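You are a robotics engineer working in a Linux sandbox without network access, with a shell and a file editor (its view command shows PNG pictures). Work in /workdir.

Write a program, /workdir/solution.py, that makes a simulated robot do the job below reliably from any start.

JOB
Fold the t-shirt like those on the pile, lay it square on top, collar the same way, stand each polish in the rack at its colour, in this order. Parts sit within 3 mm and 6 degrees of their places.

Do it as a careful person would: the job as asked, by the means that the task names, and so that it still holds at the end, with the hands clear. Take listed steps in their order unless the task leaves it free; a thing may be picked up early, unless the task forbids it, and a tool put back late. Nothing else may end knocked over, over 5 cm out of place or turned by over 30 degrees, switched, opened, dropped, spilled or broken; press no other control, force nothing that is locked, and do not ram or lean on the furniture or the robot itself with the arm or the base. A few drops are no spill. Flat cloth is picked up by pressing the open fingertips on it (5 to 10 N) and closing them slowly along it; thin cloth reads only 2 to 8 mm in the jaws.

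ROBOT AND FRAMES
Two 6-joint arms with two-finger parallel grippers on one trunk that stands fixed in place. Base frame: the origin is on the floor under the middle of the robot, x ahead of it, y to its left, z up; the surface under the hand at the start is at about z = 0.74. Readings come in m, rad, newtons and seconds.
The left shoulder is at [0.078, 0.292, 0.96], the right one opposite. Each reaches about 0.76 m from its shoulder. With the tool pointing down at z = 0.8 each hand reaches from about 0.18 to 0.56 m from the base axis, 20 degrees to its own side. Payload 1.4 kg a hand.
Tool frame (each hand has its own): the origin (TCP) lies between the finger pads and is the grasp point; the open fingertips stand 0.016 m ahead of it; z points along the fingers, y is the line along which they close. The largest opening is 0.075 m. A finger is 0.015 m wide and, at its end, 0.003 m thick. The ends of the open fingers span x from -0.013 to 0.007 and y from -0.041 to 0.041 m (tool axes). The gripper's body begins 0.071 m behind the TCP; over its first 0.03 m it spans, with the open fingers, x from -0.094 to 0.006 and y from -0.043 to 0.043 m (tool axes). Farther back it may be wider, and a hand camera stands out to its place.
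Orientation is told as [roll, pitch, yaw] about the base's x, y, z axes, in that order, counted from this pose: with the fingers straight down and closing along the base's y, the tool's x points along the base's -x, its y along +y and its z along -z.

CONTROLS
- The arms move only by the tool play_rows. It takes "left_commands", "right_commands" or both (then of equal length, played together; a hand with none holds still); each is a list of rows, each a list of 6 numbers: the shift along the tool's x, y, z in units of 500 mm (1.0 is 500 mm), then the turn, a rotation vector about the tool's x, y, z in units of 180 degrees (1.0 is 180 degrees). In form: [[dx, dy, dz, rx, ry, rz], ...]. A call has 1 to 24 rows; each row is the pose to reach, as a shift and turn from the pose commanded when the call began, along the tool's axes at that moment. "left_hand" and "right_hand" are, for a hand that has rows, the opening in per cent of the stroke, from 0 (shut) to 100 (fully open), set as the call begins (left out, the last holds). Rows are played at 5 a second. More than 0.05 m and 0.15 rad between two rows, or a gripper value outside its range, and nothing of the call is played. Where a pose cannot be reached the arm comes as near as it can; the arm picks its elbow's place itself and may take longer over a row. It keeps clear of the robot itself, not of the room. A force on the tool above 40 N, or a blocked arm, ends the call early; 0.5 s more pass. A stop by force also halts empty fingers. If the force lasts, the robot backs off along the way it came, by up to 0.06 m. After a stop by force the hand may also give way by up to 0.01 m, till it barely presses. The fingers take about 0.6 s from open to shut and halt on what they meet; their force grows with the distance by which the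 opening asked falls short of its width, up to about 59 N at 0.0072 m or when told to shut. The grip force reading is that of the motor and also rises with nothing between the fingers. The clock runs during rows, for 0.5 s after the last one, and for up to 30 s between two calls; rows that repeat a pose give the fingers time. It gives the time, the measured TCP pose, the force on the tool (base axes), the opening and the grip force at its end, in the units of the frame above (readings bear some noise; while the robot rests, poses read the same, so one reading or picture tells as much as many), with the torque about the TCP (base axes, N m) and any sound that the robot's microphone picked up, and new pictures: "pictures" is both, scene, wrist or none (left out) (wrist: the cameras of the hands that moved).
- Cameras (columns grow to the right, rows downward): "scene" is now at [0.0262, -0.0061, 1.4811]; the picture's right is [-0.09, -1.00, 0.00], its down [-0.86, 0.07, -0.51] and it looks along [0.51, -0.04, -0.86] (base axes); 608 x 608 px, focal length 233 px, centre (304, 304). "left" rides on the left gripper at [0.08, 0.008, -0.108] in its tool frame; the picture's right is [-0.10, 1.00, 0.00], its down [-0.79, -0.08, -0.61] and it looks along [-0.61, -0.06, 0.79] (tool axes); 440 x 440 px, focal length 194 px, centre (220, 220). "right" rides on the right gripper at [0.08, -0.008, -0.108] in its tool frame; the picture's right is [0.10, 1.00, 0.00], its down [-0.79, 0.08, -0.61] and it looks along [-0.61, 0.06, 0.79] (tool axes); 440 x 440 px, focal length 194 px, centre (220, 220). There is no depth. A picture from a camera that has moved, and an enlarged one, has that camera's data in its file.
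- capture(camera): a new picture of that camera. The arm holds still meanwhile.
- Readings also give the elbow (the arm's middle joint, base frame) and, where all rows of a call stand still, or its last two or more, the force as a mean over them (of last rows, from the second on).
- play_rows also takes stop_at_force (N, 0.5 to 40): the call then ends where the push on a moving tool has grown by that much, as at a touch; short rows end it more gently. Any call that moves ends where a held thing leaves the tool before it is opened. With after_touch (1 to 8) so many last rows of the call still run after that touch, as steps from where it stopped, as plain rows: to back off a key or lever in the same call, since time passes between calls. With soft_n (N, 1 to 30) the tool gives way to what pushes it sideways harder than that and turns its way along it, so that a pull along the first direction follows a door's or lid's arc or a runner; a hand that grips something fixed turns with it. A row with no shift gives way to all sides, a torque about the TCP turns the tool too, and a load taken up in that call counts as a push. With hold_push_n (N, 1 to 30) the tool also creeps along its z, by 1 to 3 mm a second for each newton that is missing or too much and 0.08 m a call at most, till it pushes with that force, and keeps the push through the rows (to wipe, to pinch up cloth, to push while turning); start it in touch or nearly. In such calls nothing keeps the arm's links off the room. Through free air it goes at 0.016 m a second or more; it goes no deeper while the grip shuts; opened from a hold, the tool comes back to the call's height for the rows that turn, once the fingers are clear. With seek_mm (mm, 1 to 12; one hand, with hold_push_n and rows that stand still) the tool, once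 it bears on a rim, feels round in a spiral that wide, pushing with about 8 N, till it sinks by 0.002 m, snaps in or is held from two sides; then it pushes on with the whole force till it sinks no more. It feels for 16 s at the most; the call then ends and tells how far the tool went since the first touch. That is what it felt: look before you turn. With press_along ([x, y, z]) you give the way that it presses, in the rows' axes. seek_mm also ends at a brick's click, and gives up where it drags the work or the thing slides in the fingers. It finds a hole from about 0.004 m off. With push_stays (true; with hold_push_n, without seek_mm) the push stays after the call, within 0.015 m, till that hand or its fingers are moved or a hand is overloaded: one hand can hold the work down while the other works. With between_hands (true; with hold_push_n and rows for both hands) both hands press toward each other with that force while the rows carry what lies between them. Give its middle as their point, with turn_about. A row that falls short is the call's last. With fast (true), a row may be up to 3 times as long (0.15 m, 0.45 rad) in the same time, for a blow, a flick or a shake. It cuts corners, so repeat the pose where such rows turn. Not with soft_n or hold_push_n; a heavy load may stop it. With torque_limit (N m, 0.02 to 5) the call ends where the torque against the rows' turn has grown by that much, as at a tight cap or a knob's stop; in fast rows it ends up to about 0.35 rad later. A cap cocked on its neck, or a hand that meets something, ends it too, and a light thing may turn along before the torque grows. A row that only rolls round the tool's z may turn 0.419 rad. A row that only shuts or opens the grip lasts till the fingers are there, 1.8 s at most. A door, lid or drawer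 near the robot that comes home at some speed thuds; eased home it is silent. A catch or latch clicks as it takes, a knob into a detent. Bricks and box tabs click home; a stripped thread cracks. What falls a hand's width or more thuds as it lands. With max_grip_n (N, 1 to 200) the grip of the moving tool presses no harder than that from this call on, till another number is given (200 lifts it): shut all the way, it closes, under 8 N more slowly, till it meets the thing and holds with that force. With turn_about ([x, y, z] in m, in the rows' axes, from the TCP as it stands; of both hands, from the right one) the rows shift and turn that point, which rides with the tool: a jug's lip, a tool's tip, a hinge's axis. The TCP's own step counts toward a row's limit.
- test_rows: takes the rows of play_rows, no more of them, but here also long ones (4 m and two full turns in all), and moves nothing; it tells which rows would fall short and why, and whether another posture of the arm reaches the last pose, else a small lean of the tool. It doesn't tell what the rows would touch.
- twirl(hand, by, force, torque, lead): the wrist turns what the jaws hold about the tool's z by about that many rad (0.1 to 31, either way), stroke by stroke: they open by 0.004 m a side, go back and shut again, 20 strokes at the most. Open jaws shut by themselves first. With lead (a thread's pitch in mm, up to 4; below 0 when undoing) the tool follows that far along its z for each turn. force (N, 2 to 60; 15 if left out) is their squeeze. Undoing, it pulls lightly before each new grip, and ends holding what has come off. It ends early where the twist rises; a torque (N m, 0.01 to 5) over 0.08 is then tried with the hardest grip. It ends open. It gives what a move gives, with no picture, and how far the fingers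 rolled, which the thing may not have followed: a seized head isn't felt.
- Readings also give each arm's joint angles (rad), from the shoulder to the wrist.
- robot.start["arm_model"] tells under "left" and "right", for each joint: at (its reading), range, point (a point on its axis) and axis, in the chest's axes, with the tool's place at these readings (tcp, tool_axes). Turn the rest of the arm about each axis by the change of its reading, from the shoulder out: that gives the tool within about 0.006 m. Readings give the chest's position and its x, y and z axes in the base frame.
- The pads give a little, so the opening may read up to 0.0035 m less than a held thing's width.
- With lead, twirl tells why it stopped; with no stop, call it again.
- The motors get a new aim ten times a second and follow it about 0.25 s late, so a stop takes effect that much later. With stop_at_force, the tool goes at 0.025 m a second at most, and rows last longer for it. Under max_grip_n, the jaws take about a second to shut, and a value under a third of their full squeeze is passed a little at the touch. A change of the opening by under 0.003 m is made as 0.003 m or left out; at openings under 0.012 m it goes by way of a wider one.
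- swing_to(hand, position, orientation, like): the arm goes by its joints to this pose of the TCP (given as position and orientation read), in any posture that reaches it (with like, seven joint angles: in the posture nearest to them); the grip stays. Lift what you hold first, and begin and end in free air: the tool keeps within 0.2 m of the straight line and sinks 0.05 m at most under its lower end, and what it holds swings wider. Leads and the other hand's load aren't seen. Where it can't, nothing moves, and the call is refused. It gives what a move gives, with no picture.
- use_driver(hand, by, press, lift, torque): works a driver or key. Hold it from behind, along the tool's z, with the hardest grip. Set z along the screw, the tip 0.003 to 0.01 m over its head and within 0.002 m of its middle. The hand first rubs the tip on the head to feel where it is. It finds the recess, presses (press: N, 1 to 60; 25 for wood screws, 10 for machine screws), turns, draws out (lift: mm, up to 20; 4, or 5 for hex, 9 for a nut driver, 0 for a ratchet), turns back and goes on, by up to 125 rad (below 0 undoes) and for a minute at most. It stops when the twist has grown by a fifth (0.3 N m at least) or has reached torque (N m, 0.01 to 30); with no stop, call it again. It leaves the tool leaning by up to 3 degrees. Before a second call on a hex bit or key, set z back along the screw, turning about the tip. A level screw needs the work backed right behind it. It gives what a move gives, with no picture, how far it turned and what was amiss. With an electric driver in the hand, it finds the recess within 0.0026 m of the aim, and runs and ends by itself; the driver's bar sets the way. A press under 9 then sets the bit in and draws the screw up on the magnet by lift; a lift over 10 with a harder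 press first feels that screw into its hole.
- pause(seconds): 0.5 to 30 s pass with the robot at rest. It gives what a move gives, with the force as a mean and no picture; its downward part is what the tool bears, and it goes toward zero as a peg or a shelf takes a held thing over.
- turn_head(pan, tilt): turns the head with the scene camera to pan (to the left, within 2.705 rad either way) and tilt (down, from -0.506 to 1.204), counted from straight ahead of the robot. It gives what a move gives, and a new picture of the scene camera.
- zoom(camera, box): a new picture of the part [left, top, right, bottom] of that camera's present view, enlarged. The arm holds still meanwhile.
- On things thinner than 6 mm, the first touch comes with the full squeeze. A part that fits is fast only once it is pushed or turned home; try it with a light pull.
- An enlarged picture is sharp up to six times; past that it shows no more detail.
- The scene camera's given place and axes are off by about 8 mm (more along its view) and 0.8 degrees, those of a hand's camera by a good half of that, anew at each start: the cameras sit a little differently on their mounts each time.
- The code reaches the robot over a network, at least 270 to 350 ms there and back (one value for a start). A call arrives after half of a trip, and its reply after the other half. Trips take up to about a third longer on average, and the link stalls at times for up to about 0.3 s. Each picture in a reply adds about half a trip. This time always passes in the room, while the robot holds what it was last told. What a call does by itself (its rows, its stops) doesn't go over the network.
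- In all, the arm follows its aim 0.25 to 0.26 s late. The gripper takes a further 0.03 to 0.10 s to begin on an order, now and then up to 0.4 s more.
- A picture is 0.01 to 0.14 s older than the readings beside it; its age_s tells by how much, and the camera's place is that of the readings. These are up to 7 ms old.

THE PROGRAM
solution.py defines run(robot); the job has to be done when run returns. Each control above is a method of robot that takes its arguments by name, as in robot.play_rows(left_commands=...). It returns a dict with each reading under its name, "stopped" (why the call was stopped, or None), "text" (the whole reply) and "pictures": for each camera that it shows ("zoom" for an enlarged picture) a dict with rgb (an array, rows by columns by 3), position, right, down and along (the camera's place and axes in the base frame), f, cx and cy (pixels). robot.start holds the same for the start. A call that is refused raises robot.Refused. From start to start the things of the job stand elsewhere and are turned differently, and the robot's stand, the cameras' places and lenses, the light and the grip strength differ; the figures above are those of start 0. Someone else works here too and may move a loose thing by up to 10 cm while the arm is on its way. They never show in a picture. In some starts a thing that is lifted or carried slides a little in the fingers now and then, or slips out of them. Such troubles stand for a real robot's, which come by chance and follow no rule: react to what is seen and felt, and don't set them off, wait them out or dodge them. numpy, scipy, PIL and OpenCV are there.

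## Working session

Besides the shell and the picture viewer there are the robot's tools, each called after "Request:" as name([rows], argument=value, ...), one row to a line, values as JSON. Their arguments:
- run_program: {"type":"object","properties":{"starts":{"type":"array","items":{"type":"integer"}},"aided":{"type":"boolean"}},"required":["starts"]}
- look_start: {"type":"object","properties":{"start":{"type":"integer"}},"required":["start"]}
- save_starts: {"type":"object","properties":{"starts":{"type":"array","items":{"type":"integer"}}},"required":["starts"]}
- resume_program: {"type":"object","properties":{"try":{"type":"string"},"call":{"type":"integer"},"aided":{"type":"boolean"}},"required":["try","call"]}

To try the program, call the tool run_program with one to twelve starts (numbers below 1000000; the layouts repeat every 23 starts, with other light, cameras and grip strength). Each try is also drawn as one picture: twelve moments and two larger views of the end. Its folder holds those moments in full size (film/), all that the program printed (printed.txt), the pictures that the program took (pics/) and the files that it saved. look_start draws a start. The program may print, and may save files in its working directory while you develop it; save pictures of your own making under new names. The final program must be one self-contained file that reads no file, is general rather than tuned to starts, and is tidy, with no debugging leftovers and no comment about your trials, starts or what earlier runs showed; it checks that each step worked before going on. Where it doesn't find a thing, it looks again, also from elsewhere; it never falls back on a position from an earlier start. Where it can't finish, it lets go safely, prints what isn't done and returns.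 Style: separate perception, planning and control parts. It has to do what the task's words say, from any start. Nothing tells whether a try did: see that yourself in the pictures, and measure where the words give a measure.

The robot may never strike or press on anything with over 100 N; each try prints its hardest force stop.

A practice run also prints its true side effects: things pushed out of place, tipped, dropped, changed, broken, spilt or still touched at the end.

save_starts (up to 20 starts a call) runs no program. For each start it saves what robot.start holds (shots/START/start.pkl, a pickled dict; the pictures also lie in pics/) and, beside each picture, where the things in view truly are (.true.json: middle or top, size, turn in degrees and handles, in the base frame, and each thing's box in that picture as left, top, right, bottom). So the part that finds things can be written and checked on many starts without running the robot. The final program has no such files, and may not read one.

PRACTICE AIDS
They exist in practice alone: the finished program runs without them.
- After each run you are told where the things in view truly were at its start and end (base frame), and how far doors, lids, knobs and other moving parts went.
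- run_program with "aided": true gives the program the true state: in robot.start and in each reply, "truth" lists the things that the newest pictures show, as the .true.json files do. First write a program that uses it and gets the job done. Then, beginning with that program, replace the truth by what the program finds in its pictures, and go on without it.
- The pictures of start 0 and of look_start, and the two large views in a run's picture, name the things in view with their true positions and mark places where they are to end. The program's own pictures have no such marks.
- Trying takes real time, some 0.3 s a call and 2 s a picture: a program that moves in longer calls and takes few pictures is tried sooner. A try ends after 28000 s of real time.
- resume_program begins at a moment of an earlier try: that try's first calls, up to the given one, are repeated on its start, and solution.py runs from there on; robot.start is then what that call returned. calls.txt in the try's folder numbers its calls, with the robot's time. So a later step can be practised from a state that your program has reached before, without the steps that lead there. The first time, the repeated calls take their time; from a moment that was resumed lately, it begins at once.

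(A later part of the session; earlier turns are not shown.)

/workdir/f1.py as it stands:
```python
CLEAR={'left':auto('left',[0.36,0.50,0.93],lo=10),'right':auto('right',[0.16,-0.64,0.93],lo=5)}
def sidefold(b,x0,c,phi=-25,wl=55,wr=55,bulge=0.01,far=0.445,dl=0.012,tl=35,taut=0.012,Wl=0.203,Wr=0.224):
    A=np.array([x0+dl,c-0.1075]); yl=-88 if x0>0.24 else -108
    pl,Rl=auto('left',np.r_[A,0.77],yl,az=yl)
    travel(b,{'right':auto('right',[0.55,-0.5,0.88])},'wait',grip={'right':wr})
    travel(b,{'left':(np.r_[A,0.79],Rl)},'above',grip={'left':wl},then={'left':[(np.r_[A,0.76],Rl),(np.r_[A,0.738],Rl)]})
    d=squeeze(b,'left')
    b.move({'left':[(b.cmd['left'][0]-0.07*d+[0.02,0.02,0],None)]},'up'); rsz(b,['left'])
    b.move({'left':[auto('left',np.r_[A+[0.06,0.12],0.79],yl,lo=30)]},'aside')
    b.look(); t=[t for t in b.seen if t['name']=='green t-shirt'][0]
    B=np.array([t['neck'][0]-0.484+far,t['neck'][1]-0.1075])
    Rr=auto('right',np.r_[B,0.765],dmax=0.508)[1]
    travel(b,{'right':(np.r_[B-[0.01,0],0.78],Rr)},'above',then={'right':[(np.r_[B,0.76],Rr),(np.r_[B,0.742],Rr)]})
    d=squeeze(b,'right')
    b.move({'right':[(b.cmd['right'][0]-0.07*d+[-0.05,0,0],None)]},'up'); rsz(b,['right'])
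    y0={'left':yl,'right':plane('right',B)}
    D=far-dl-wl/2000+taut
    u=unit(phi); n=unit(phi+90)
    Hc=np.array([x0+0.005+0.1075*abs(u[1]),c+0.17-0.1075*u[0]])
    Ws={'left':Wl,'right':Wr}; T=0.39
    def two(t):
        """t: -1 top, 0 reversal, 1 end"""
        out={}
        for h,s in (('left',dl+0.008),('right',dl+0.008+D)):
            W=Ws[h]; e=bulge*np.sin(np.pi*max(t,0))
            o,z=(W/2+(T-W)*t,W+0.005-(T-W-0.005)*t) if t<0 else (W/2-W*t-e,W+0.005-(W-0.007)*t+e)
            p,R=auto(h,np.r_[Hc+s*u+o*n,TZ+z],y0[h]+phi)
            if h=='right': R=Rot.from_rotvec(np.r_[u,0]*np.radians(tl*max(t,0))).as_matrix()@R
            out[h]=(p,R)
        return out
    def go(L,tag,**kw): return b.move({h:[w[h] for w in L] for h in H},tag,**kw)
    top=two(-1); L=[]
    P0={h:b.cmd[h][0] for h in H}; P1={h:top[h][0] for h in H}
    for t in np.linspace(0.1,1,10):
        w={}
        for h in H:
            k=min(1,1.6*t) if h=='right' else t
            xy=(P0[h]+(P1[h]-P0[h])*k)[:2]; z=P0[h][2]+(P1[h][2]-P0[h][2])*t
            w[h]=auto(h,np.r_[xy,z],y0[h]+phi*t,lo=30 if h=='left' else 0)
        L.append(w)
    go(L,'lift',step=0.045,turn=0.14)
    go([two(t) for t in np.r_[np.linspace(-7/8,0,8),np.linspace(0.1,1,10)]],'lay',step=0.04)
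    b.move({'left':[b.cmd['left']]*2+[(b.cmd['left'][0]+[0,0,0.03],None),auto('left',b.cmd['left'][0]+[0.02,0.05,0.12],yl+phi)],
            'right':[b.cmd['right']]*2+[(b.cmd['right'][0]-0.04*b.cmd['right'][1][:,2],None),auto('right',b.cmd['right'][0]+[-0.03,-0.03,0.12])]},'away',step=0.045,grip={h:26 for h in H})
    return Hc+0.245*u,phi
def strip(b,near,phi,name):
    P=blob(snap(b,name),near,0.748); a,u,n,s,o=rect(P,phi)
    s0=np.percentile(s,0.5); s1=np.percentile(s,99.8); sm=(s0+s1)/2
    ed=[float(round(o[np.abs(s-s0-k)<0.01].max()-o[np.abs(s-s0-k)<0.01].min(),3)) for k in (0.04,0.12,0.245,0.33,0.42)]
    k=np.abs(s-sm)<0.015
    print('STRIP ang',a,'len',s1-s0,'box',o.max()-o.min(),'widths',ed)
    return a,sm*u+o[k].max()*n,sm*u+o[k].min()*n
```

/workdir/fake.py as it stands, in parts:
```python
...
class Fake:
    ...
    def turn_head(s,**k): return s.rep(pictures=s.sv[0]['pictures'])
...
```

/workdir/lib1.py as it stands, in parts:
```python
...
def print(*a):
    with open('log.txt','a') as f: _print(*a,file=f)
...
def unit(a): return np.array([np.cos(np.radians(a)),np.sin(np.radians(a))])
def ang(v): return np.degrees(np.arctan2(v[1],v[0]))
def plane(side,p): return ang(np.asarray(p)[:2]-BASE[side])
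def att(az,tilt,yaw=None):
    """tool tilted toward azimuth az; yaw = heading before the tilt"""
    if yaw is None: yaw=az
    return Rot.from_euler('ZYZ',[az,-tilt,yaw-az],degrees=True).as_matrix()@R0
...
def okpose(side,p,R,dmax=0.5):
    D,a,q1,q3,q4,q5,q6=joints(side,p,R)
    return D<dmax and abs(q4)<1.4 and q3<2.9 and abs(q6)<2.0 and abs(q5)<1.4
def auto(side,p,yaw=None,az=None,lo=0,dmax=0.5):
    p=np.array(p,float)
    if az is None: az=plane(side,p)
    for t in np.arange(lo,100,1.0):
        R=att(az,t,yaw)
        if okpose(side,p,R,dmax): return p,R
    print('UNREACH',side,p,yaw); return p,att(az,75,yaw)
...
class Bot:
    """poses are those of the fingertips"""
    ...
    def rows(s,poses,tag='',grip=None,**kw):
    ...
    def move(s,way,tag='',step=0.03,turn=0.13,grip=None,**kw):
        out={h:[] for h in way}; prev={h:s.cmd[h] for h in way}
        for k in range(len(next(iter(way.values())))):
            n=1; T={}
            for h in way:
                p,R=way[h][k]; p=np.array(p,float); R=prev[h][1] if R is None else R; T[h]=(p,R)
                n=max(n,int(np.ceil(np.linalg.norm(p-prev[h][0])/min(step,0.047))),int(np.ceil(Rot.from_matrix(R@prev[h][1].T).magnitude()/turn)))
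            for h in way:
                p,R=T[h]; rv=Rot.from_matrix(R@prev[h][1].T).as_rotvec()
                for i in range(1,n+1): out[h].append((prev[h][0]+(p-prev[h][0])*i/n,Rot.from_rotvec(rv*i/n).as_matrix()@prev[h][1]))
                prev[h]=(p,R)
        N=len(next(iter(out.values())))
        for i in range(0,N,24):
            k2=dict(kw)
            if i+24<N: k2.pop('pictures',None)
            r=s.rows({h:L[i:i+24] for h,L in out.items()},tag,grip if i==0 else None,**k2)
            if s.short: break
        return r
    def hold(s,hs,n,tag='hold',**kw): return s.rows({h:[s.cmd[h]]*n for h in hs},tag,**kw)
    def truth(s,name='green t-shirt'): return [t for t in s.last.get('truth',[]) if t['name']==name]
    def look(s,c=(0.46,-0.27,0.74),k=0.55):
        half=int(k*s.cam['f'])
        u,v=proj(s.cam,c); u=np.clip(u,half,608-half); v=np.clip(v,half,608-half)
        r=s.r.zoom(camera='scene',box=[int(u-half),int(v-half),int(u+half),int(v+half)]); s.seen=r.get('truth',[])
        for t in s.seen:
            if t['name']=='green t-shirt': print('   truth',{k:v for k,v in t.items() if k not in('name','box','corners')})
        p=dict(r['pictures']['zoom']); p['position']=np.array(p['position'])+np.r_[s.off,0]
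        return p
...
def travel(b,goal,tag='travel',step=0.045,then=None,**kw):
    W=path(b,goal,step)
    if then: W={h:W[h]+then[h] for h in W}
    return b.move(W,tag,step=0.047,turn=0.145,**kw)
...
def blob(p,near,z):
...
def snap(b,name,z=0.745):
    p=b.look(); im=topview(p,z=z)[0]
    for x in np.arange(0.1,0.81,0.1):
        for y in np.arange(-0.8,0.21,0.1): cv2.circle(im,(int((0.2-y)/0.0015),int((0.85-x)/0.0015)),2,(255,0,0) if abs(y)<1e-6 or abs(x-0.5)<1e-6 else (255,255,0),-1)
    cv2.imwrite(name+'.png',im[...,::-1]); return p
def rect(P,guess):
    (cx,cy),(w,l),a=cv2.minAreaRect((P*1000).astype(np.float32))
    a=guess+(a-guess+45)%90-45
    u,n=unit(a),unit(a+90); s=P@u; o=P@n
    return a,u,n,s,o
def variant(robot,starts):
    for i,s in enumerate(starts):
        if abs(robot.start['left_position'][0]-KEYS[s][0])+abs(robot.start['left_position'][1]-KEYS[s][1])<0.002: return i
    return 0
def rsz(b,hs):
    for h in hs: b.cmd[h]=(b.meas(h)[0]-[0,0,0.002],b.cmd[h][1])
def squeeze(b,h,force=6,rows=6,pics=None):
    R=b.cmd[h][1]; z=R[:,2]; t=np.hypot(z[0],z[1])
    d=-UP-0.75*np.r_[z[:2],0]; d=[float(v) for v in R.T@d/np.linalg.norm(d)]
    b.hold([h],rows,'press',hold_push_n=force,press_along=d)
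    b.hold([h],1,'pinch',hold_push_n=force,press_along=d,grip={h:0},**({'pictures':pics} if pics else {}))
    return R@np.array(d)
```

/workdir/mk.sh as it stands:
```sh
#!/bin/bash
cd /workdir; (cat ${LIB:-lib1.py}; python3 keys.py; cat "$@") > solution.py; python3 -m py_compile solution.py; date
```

```bash
cd /workdir; cat fake.py keys.py; python3 - <<'E'
import re
s=open('f1.py').read()
s=s.replace("yl=-88 if x0>0.24 else -108","yl=-90 if x0>0.24 else -92")
s=s.replace("""    pl,Rl=auto('left',np.r_[A,0.77],yl,az=yl)
""","""    pl,Rl=auto('left',np.r_[A,0.77],yl,az=yl)
    if x0<0.24: Rl=Rot.from_rotvec([0,0.035,0]).as_matrix()@auto('left',np.r_[A+[0.01,0],0.77],yl,az=yl)[1]
""")
s=s.replace("Hc=np.array([x0+0.005+0.1075*abs(u[1])","Hc=np.array([max(x0+0.005,0.245)+0.1075*abs(u[1])")
s=s.replace("p,R=auto(h,np.r_[Hc+s*u+o*n,TZ+z],y0[h]+phi)","p,R=auto(h,np.r_[Hc+s*u+o*n,TZ+z],y0[h]+phi,dmax=0.475 if z>0.12 else 0.475+0.025*(0.12-z)/0.12)")
s=s.replace("y0[h]+phi*t,lo=30 if h=='left' else 0)","y0[h]+phi*t,lo=30 if h=='left' else 0,dmax=max(0.475,0.5-0.08*t))")
s=s.replace("taut=0.012","taut=0.010")
open('f1.py','w').write(s)
E
cat > f4.py <<'E'
def lean_ok(h,p,R,dmax=0.5):
    for e in np.arange(0,90,1.):
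        Q=Rot.from_rotvec(np.r_[unit(plane(h,p)-90),0]*np.radians(e)).as_matrix()@R
        if okpose(h,p,Q,dmax): return p,Q
    print('UNREACH',h,p); return p,R
def slide(b,P,P2,y0,y1,z,h='right'):
    n=int(max(np.linalg.norm(P2-P)/0.02,abs(y1-y0)/5,2))+1
    W=[auto(h,np.r_[P+(P2-P)*t,z],y0+(y1-y0)*t) for t in np.linspace(0,1,n+1)]; R=W[0][1]
    travel(b,{h:(np.r_[P,z+0.06],R)},'above',grip={h:75},then={h:[(np.r_[P,z+0.03],R),W[0]]})
    b.move({h:W[1:]+[W[-1]]},'slide',step=0.025)
    b.move({h:[auto(h,np.r_[P2,z+0.09],y1)]},'off',step=0.035)
def halffold(b,a,EL,ER,w,ins,T,psi,F,keep,tilt=32,Lh=0.22,step=0.03):
    u,n=unit(a),unit(a+90); A={'left':EL-ins[0]*n,'right':ER+ins[1]*n}; a2=max(a,-5)
    Rs={'left':att(a2-90,tilt),'right':att(a2+90,tilt-2,a2-90)}
    Rs={h:lean_ok(h,np.r_[A[h],0.765],Rs[h],0.508)[1] for h in H}; print('tool z',[Rs[h][:,2] for h in H],[Rs[h][:,1] for h in H])
    travel(b,{h:(np.r_[A[h]-0.025*Rs[h][:2,2],0.785],Rs[h]) for h in H},'above',grip={h:w for h in H},then={h:[(np.r_[A[h],0.765],Rs[h]),(np.r_[A[h],0.742],Rs[h])] for h in H})
    d={h:squeeze(b,h,force=5.5,pics='wrist') for h in H}
    b.move({h:[(b.cmd[h][0]-0.06*d[h]+np.r_[-0.01*u,0],None)] for h in H},'up'); rsz(b,H)
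    D=np.linalg.norm(A['left']-A['right'])+0.002; M0=(A['left']+A['right'])/2
    if psi is None: psi=a; F=M0-(Lh+0.005)*u
    v=unit(psi)
    def two(M,z,ps,tl=0):
        out={}
        for h,s in (('left',1),('right',-1)):
            p=np.r_[M+s*D/2*unit(ps+90),z]; q=ps+a2-a; R=att(q-s*90,tilt,q-90)
            out[h]=lean_ok(h,p,Rot.from_rotvec(np.r_[unit(ps-90),0]*np.radians(tl)).as_matrix()@R,0.49)
        return out
    def go(L,tag,**kw): return b.move({h:[w[h] for w in L] for h in H},tag,**kw)
    M1=F+(Lh+0.005)*v
    L=[two(M0,z,a) for z in np.linspace(0.81,TZ+T,6)]
    if np.linalg.norm(M1-M0)>0.01: L+=[two(M0+(M1-M0)*t,TZ+T,a+(psi-a)*t) for t in np.linspace(0.125,1,8)]+[two(M1,TZ+Lh+0.03,psi)]; go(L,'lift',step=0.045); L=[]; T=Lh+0.03
    L+=[two(M1+(F-M1)*np.sin(t*np.pi/2)**1.0*(0.6+0.4*t),TZ+0.02+(T-0.02)*(0.55*np.cos(t*np.pi/2)+0.45*(1-t)),psi,(25 if keep else 0)*t) for t in np.linspace(0.1,1,10)]
    go(L,'lay',step=0.045)
    hs=['left'] if keep else H
    b.move({h:[b.cmd[h]]*2+[(b.cmd[h][0]-0.04*b.cmd[h][1][:,2]+[0,0,0.005],None),lean_ok(h,b.cmd[h][0]-0.06*b.cmd[h][1][:,2]+[0,0,0.06],b.cmd[h][1])] for h in hs},'away',step=0.045,grip={h:30 for h in hs})
    return F,psi,a2-a-90
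def drag(b,psi,roll,pile,z,delta,off,tilt=35):
    """off: lead point in the packet's frame (along, left)"""
    h='right'; pc=np.array(pile['centre'][:2]); ps=pile['yaw']+90; be=-ang(off)
    C=pc+off[0]*unit(ps)+off[1]*unit(ps+90); S=b.cmd[h][0][:2]
    if delta is None: pts=[S,(S+C)/2,C]
    else: pts=[S,C+0.29*unit(ps+180-be-delta),C]
    P=np.vstack([np.linspace(pts[0],pts[1],30,endpoint=False),np.linspace(pts[1],pts[2],30)])
    Q=ndi.gaussian_filter1d(np.vstack([2*P[0]-P[:0:-1],P,2*P[-1]-P[-2::-1]]),4,axis=0)[59:119]
    th=psi-be; W=[]
    for i in range(1,60):
        d=Q[i]-Q[i-1]; th+=np.degrees(np.linalg.norm(d)/0.2*np.sin(np.radians(ang(d)-th)))
        if i%3==2:
            p=np.r_[Q[i],0.765+(z-0.765)*min(1,i/12)-(z-0.795)*max(0,(i-47)/12)]
            W.append(lean_ok(h,p,att(th+180,tilt,th+be+roll)))
    print('model yaw err',th+be-ps)
    b.move({h:W},'drag',step=0.03)
    p,R=b.cmd[h]
    b.move({h:[(p,R)]*2+[(p-0.04*R[:,2],R),lean_ok(h,p-0.04*R[:,2]+[0,0,0.06],R)]},'away',grip={h:30},step=0.03)
def packet(b,near,psi,name):
    P=blob(snap(b,name,0.755),near,0.755); a,u,n,s,o=rect(P,psi)
    for k in range(3):
        u,n=unit(a),unit(a+90); s,o=P@u,P@n; oc=np.median(o); B=np.arange(-0.07,0.071,0.01)
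        e=[s[np.abs(o-oc-q)<0.005].min() for q in B]; a-=np.degrees(np.arctan(np.polyfit(B,e,1)[0]))
    u,n=unit(a),unit(a+90); s,o=P@u,P@n; s0=np.percentile(s,1)
    print('PACKET',a,'len',s.max()-s0,'widths',[float(round(np.ptp(o[np.abs(s-s0-k)<0.008]),3)) for k in (0.03,0.08,0.13,0.18,0.21) if (np.abs(s-s0-k)<0.008).any()])
    k=np.abs(s-s0-0.035)<0.01
    return a,s0*u+o[k].max()*n,s0*u+o[k].min()*n
def run(robot):
    S=[0,23,46,69,92,115,138,161,47,70,93,116]
    V=variant(robot,S); print('V',V)
    b=Bot(robot); fk=hasattr(robot,'sv')
    t=b.truth()[0]; c=t['centre'][1]; x0=t['own_corners'][0][0]
    b.last=robot.turn_head(pan=-0.3,tilt=1.0); b.cam=b.last['pictures']['scene']
    travel(b,CLEAR,'clear')
    P=blob(b.look(),[0.5,c],0.743); b.off=np.array([x0+0.262,c])-P.mean(0); print('off',b.off,P.min(0),P.max(0))
    pile=max([t for t in b.seen if 'folded' in t['name']],key=lambda t:t['centre'][2])
    #  twist ins        Lc    T    mode
    K=[(0,(0.055,0.055),0.25,0.24,'corner'),(0,(0.045,0.045),0.25,0.24,'corner'),(0,(0.06,0.06),0.245,0.29,'keep'),(0,(0.05,0.035),0.245,0.29,'keep'),
       (0,(0.03,0.03),0.255,0.22,'side'),(None,(0.055,0.055),0.255,0.22,'corner'),(0,(0.065,0.065),0.255,0.22,'side'),(10,(0.055,0.045),0.245,0.29,'keep'),
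       (0,(0.055,0.055),0.25,0.23,'corner'),(None,(0.045,0.045),0.25,0.24,'corner'),(0,(0.055,0.055),0.245,0.29,'keep'),(10,(0.05,0.05),0.255,0.215,'corner')][V]
    print('{',K); tw,ins,Lc,T,mode=K
    M,phi=sidefold(b,x0,c,phi=-20,wl=50,dl=0.010,bulge=0.005,Wl=0.198,Wr=0.218)
    travel(b,CLEAR,'clear')
    a,EL,ER=strip(b,M,phi,'a_strip'); M=(EL+ER)/2
    if fk: M,a=np.array([0.53,-0.16]),-20
    a1=a if tw is None else tw; M2=np.array([0.465,c-0.01])
    slide(b,M-0.02*unit(a),M2-0.02*unit(a1),a,a1,0.733); travel(b,{'right':CLEAR['right']},'clear')
    Pm=blob(snap(b,'a_slid'),M,0.748); a,u,n,s,o=rect(Pm[Pm[:,0]>0.3],a1); sm=np.percentile(s,99.8)-Lc+0.005; k=np.abs(s-sm)<0.015
    EL,ER=sm*u+o[k].max()*n,sm*u+o[k].min()*n; print('STRIP2',a,EL,ER)
    if fk: EL,ER,a=M2+0.105*unit(a1+90),M2-0.105*unit(a1+90),a1
    F,psi,roll=halffold(b,a,EL,ER,72,ins,T,45 if mode=='keep' else None,np.array([0.46,-0.22]),mode=='keep',Lh=0.47-Lc)
    ps=pile['yaw']+90; pc=np.array(pile['centre'][:2]); h='right'
    if mode=='keep':
        travel(b,{'left':CLEAR['left']},'clear'); snap(b,'b_packet',0.755)
        drag(b,psi,roll,pile,0.82,12,np.array([-0.107,-0.105+ins[1]]))
    else:
        travel(b,CLEAR,'clear')
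        a,EL,ER=packet(b,F+0.12*unit(psi),psi,'b_packet'); C=(EL+ER)/2+0.11*unit(a)
        if fk: a,C=psi,F+0.11*unit(psi)
        C2,a2=(pc+0.30*unit(ps+90),ps) if mode=='side' else (pc+0.36*unit(ps+73),ps+40)
        slide(b,C,C2,a,a2,0.748); travel(b,{h:CLEAR[h]},'clear')
        a,EL,ER=packet(b,C2,a2,'b_staged')
        if fk: a=a2; ER=C2-0.11*unit(a)-0.105*unit(a+90)
        u,n=unit(a),unit(a+90)
        if mode=='corner': A=ER+0.012*u+0.022*n; w=50; yaw=a-90; off=np.array([-0.107,-0.085]); roll=-90
        else: A=ER+0.11*u+0.018*n; w=65; yaw=a; off=np.array([-0.01,-0.09]); roll=0
        R=auto(h,np.r_[A,0.77],yaw,dmax=0.508)[1]
        travel(b,{h:(np.r_[A,0.81],R)},'above',grip={h:w},then={h:[(np.r_[A,0.78],R),(np.r_[A,0.75],R)]})
        d=squeeze(b,h,pics='wrist'); b.move({h:[(b.cmd[h][0]-0.04*d,None)]},'up'); rsz(b,[h])
        drag(b,a,roll,pile,0.82 if mode=='corner' else 0.84,15 if mode=='corner' else None,off,tilt=25)
    travel(b,{h:CLEAR[h]},'clear')
    snap(b,'c_end',0.79); b.look(pile['centre'],0.25)
    if V%2==0:
        slide(b,pc,pc+[-0.015,-0.025],ps,ps-10,0.79); travel(b,{h:CLEAR[h]},'clear'); snap(b,'d_nudge',0.79)
        print([(t['centre'],t['yaw']) for t in b.seen if 'folded' in t['name']],pile['centre'],pile['yaw'])
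E
python3 - <<'E'
s=open('/workdir/lib1.py').read()
s=s.replace("""            r=s.rows({h:L[i:i+24] for h,L in out.items()},tag,grip if i==0 else None,**k2)
            if s.short: break
""","""            r=s.rows({h:L[i:i+24] for h,L in out.items()},tag,grip if i==0 else None,**k2)
            if r['stopped'] and tag in('lay','lift') and min(s.cmd[h][0][2] for h in out)>0.85:
                import re; k=int(re.search(r'row (\\d+)',r['stopped']).group(1))
                return s.move({h:L[i+k:] for h,L in out.items()},tag+'2',step,turn,**kw)
            if s.short: break
""")
open('/workdir/lib1.py','w').write(s)
E
./mk.sh f1.py f4.py; python3 fake.py 0 23 46 69 92 115 138 161 47 70 93 116 2>&1 | tail -60
```

```text
"""kinematic dry run of solution.py: checks row limits and reach"""
import numpy as np, pickle, sys, os, importlib, traceback
from scipy.spatial.transform import Rotation as Rot
import lib1 as L, surv
class Fake:
    class Refused(Exception): pass
    def __init__(s,start):
        s.start=pickle.load(open(f'/workdir/shots/{start}/start.pkl','rb')); s.sv=surv.load()[start%23]
        s.start['truth']=s.sv[0]['truth']
        s.p={h:(np.array(s.start[h+'_position']),L.rpy2R(s.start[h+'_orientation'])) for h in L.H}; s.t=0; s.gap={h:0.075 for h in L.H}
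    def rep(s,**k):
        d={'clock':s.t,'stopped':None,'text':'clock','truth':s.sv[0]['truth'],'pictures':{}}
        for h in L.H:
            p,R=s.p[h]; d[h+'_position']=p; d[h+'_orientation']=Rot.from_matrix(R@L.R0).as_euler('xyz'); d[h+'_ft_force']=[0,0,0]; d[h+'_finger_gap']=max(0.004,s.gap[h]); d[h+'_finger_force']=0
        d.update(k); return d
    def turn_head(s,**k): return s.rep(pictures=s.sv[0]['pictures'])
    def zoom(s,**k): return s.rep(pictures={'zoom':s.sv[0]['pictures']['scene']})
    def play_rows(s,**k):
        for h in L.H:
            if h+'_commands' not in k: continue
            p0,Q=s.p[h]; prev=(p0,Q); n=len(k[h+'_commands']); assert 1<=n<=24
            if h+'_hand' in k: s.gap[h]=k[h+'_hand']*0.00075
            bad=[]
            for r in k[h+'_commands']:
                p=p0+Q@np.array(r[:3])*0.5; R=Q@Rot.from_rotvec(np.array(r[3:])*np.pi).as_matrix(); m=3 if k.get('fast') else 1
                assert np.linalg.norm(p-prev[0])<=0.05*m and Rot.from_matrix(R@prev[1].T).magnitude()<=0.15*m,'row too long'
                tp=p+L.TIP*R[:,2]; D,a,q1,q3,q4,q5,q6=j=L.joints(h,tp,R); cam=p+R@[0.08,0,-0.108]
                if D>0.513 or abs(q4)>1.5 or abs(q6)>2.04 or abs(q5)>1.5 or D<0.2 or cam[2]<0.765: bad.append((np.round(tp,3),np.round(j,2),round(cam[2],3)))
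                prev=(p,R)
            if bad: print('  t',round(s.t,1),h,len(bad),bad[-1])
            s.p[h]=prev
        s.t+=n*0.2+0.9; return s.rep()
if __name__=='__main__':
    os.chdir('/tmp'); sys.path.insert(0,'/workdir'); import solution
    for st in map(int,sys.argv[1:]):
        open('log.txt','w'); f=Fake(st); print('start',st)
        if hasattr(solution,'strip'):
            x0=f.start['truth'][0]['own_corners'][0][0]
            solution.strip=lambda b,M,phi,n:(phi,M+0.1075*L.unit(phi+90),M-0.1075*L.unit(phi+90))
            solution.packet=lambda b,near,psi,n:(psi,near-0.12*L.unit(psi))
        try: solution.run(f)
        except Exception: traceback.print_exc()
        print('  time',round(f.t),[l for l in open('log.txt') if 'UNREACH' in l][:3])
import pickle,glob
K={int(f.split('/')[-2]):pickle.load(open(f,'rb'))['left_position'][:2] for f in glob.glob('/workdir/shots/*/start.pkl')}
print('KEYS='+repr(K))
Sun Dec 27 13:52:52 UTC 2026
ValueError: not enough values to unpack (expected 3, got 2)
Traceback (most recent call last):
  File "/workdir/fake.py", line 41, in <module>
    try: solution.run(f)
         ~~~~~~~~~~~~^^^
  File "/workdir/solution.py", line 307, in run
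    a,EL,ER=packet(b,F+0.12*unit(psi),psi,'b_packet'); C=(EL+ER)/2+0.11*unit(a)
    ^^^^^^^
ValueError: not enough values to unpack (expected 3, got 2)
start 0
  t 17.8 left 1 (array([ 0.294, -0.25 ,  0.804]), array([ 0.52, -1.14,  1.34,  0.35,  1.03, -0.19, -0.39]), np.float64(0.878))
  t 69.0 right 2 (array([ 0.24 , -0.201,  0.762]), array([ 0.17, -0.19,  0.37,  2.7 ,  0.19,  0.55, -1.35]), np.float64(0.91))
  t 73.1 right 3 (array([ 0.24 , -0.222,  0.801]), array([ 0.19, -0.3 ,  0.19,  2.64,  0.5 ,  0.53, -1.22]), np.float64(0.948))
  time 79 []
start 23
  t 17.8 left 1 (array([ 0.294, -0.25 ,  0.804]), array([ 0.52, -1.14,  1.34,  0.35,  1.03, -0.19, -0.39]), np.float64(0.878))
  t 68.8 right 2 (array([ 0.24 , -0.211,  0.762]), array([ 0.18, -0.24,  0.38,  2.68,  0.23,  0.54, -1.29]), np.float64(0.91))
  t 72.9 right 3 (array([ 0.24 , -0.232,  0.801]), array([ 0.19, -0.35,  0.21,  2.62,  0.53,  0.52, -1.16]), np.float64(0.948))
  time 79 []
start 46
  t 18.0 left 1 (array([ 0.294, -0.25 ,  0.804]), array([ 0.52, -1.14,  1.34,  0.35,  1.03, -0.19, -0.39]), np.float64(0.878))
  time 108 []
start 69
  t 18.0 left 1 (array([ 0.294, -0.25 ,  0.804]), array([ 0.52, -1.14,  1.34,  0.35,  1.03, -0.19, -0.39]), np.float64(0.878))
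  time 98 []
start 92
  t 18.0 left 1 (array([ 0.294, -0.25 ,  0.804]), array([ 0.52, -1.14,  1.34,  0.35,  1.03, -0.19, -0.39]), np.float64(0.878))
  t 69.0 right 1 (array([ 0.245, -0.226,  0.762]), array([ 0.19, -0.31,  0.4 ,  2.64,  0.3 ,  0.53, -1.21]), np.float64(0.91))
  t 73.1 right 2 (array([ 0.245, -0.226,  0.762]), array([ 0.19, -0.31,  0.4 ,  2.64,  0.3 ,  0.53, -1.21]), np.float64(0.91))
  time 79 []
start 115
  t 0 left 1 (array([0.316, 0.255, 1.01 ]), array([ 0.42, -0.15,  0.14,  1.5 ,  1.51,  0.01,  0.18]), np.float64(1.134))
  t 18.0 left 1 (array([ 0.294, -0.25 ,  0.804]), array([ 0.52, -1.14,  1.34,  0.35,  1.03, -0.19, -0.39]), np.float64(0.878))
  t 67.5 left 1 (array([ 0.471, -0.122,  0.8  ]), array([ 0.51, -0.72,  1.3 ,  0.44,  1.05, -0.44, -0.86]), np.float64(0.863))
  t 69.0 right 3 (array([ 0.241, -0.123,  0.762]), array([ 0.14,  0.25,  0.31,  2.84, -0.22,  0.52, -1.97]), np.float64(0.91))
  t 73.1 right 5 (array([ 0.238, -0.154,  0.873]), array([ 0.18,  0.07, -0.28,  2.66,  0.66,  0.55, -1.76]), np.float64(1.02))
  t 75.0 right 1 (array([ 0.258, -0.173,  0.875]), array([ 0.2 , -0.01, -0.24,  2.6 ,  0.68,  0.52, -1.66]), np.float64(1.022))
  time 79 []
start 138
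  t 0 left 1 (array([0.306, 0.266, 1.01 ]), array([ 0.41, -0.12,  0.1 ,  1.54,  1.51,  0.01,  0.15]), np.float64(1.135))
  t 18.0 left 1 (array([ 0.294, -0.25 ,  0.804]), array([ 0.52, -1.14,  1.34,  0.35,  1.03, -0.19, -0.39]), np.float64(0.878))
  t 69.2 right 2 (array([ 0.245, -0.191,  0.762]), array([ 0.17, -0.13,  0.37,  2.7 ,  0.16,  0.55, -1.41]), np.float64(0.91))
  t 73.3 right 3 (array([ 0.245, -0.212,  0.801]), array([ 0.19, -0.24,  0.19,  2.64,  0.47,  0.54, -1.29]), np.float64(0.948))
  time 79 []
start 161
  t 18.0 left 1 (array([ 0.294, -0.25 ,  0.804]), array([ 0.52, -1.14,  1.34,  0.35,  1.03, -0.19, -0.39]), np.float64(0.878))
  time 98 []
start 47
  t 69.2 right 2 (array([ 0.24 , -0.201,  0.762]), array([ 0.17, -0.19,  0.37,  2.7 ,  0.19,  0.55, -1.35]), np.float64(0.91))
  t 73.3 right 3 (array([ 0.24 , -0.222,  0.801]), array([ 0.19, -0.3 ,  0.19,  2.64,  0.5 ,  0.53, -1.22]), np.float64(0.948))
  time 79 []
start 70
  t 68.8 right 3 (array([ 0.233, -0.13 ,  0.762]), array([ 0.13,  0.22,  0.3 ,  2.87, -0.21,  0.53, -1.93]), np.float64(0.91))
  t 72.9 right 5 (array([ 0.23 , -0.162,  0.873]), array([ 0.18,  0.03, -0.31,  2.68,  0.7 ,  0.55, -1.71]), np.float64(1.02))
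  t 74.8 right 1 (array([ 0.249, -0.18 ,  0.875]), array([ 0.19, -0.05, -0.27,  2.62,  0.72,  0.52, -1.61]), np.float64(1.022))
  time 79 []
start 93
  time 107 []
start 116
  time 80 []
```

```bash
cd /workdir; python3 - <<'E'
s=open('f4.py').read()
s=s.replace("""    if psi is None: psi=a; F=M0-(Lh+0.005)*u
""","""    if psi is None: psi=a; F=M0-(Lh+0.005-fwd)*u
""").replace("Lh=0.22,step=0.03)","Lh=0.22,fwd=0.19)")
s=s.replace("""    L=[two(M0,z,a) for z in np.linspace(0.81,TZ+T,6)]
    if np.linalg.norm(M1-M0)>0.01: L+=[two(M0+(M1-M0)*t,""","""    L=[two(M0+fwd*t*u,0.79+(TZ+T-0.79)*t,a) for t in np.linspace(0.125,1,8)]; M0=M0+fwd*u
    if np.linalg.norm(M1-M0)>0.01: L+=[two(M0+(M1-M0)*t,""")
s=s.replace("""    Rs={'left':att(a2-90,tilt),'right':att(a2+90,tilt-2,a2-90)}
""","""    az=[z for z in np.arange(a2-90,a2-30,2.) if okpose('left',np.r_[A['left'],0.765],att(z,tilt),0.508)][0]; dz=az-a2+90
    Rs={'left':att(az,tilt),'right':att(a2+90,tilt-2,a2-90)}
""")
s=s.replace("q=ps+a2-a; R=att(q-s*90,tilt,q-90)","q=ps+a2-a+(dz if s>0 else 0); R=att(q-s*90,tilt,q-90)")
i=s.index("    K=[(0,"); j=s.index("    print('{',K)")
s=s[:i]+"""    K=[(0,(0.055,0.055),0.25,0.24,0.19,'corner'),(0,(0.045,0.045),0.25,0.225,0.19,'corner'),(0,(0.06,0.06),0.245,0.29,0.17,'keep'),(10,(0.05,0.035),0.25,0.23,0.19,'keep0'),
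       (0,(0.03,0.03),0.255,0.22,0.19,'side'),(None,(0.055,0.055),0.255,0.22,0.19,'corner'),(0,(0.065,0.065),0.255,0.22,0.1,'side'),(10,(0.055,0.045),0.245,0.29,0.17,'keep'),
       (0,(0.055,0.055),0.25,0.23,0.1,'corner'),(None,(0.04,0.04),0.25,0.24,0.19,'corner'),(15,(0.055,0.055),0.25,0.23,0.19,'keep0'),(10,(0.05,0.05),0.255,0.21,0.17,'corner')][V]
"""+s[j:]
s=s.replace("tw,ins,Lc,T,mode=K","tw,ins,Lc,T,fwd,mode=K").replace("mode=='keep',Lh=0.47-Lc)","'keep' in mode,Lh=0.47-Lc,fwd=fwd)").replace("    if mode=='keep':","    if 'keep' in mode:")
s=s.replace("M2=np.array([0.465,c-0.01])","M2=np.array([0.45,c-0.01])")
open('f4.py','w').write(s)
s=open('fake.py').read()
s=s.replace("(psi,near-0.12*L.unit(psi))","(psi,near,near)")
open('fake.py','w').write(s)
E
./mk.sh f1.py f4.py; python3 fake.py 0 23 46 69 92 115 138 161 47 70 93 116 2>&1 | grep -v "0.294, -0.25" | tail -60
```

```text
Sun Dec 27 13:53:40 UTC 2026
start 0
  time 125 []
start 23
  time 115 []
start 46
  time 107 []
start 69
  time 96 []
start 92
  time 122 []
start 115
  t 0 left 1 (array([0.316, 0.255, 1.01 ]), array([ 0.42, -0.15,  0.14,  1.5 ,  1.51,  0.01,  0.18]), np.float64(1.134))
  time 117 []
start 138
  t 0 left 1 (array([0.306, 0.266, 1.01 ]), array([ 0.41, -0.12,  0.1 ,  1.54,  1.51,  0.01,  0.15]), np.float64(1.135))
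  time 120 []
start 161
  time 98 []
start 47
  time 122 []
start 70
  time 117 []
start 93
  time 105 []
start 116
  time 115 []
```

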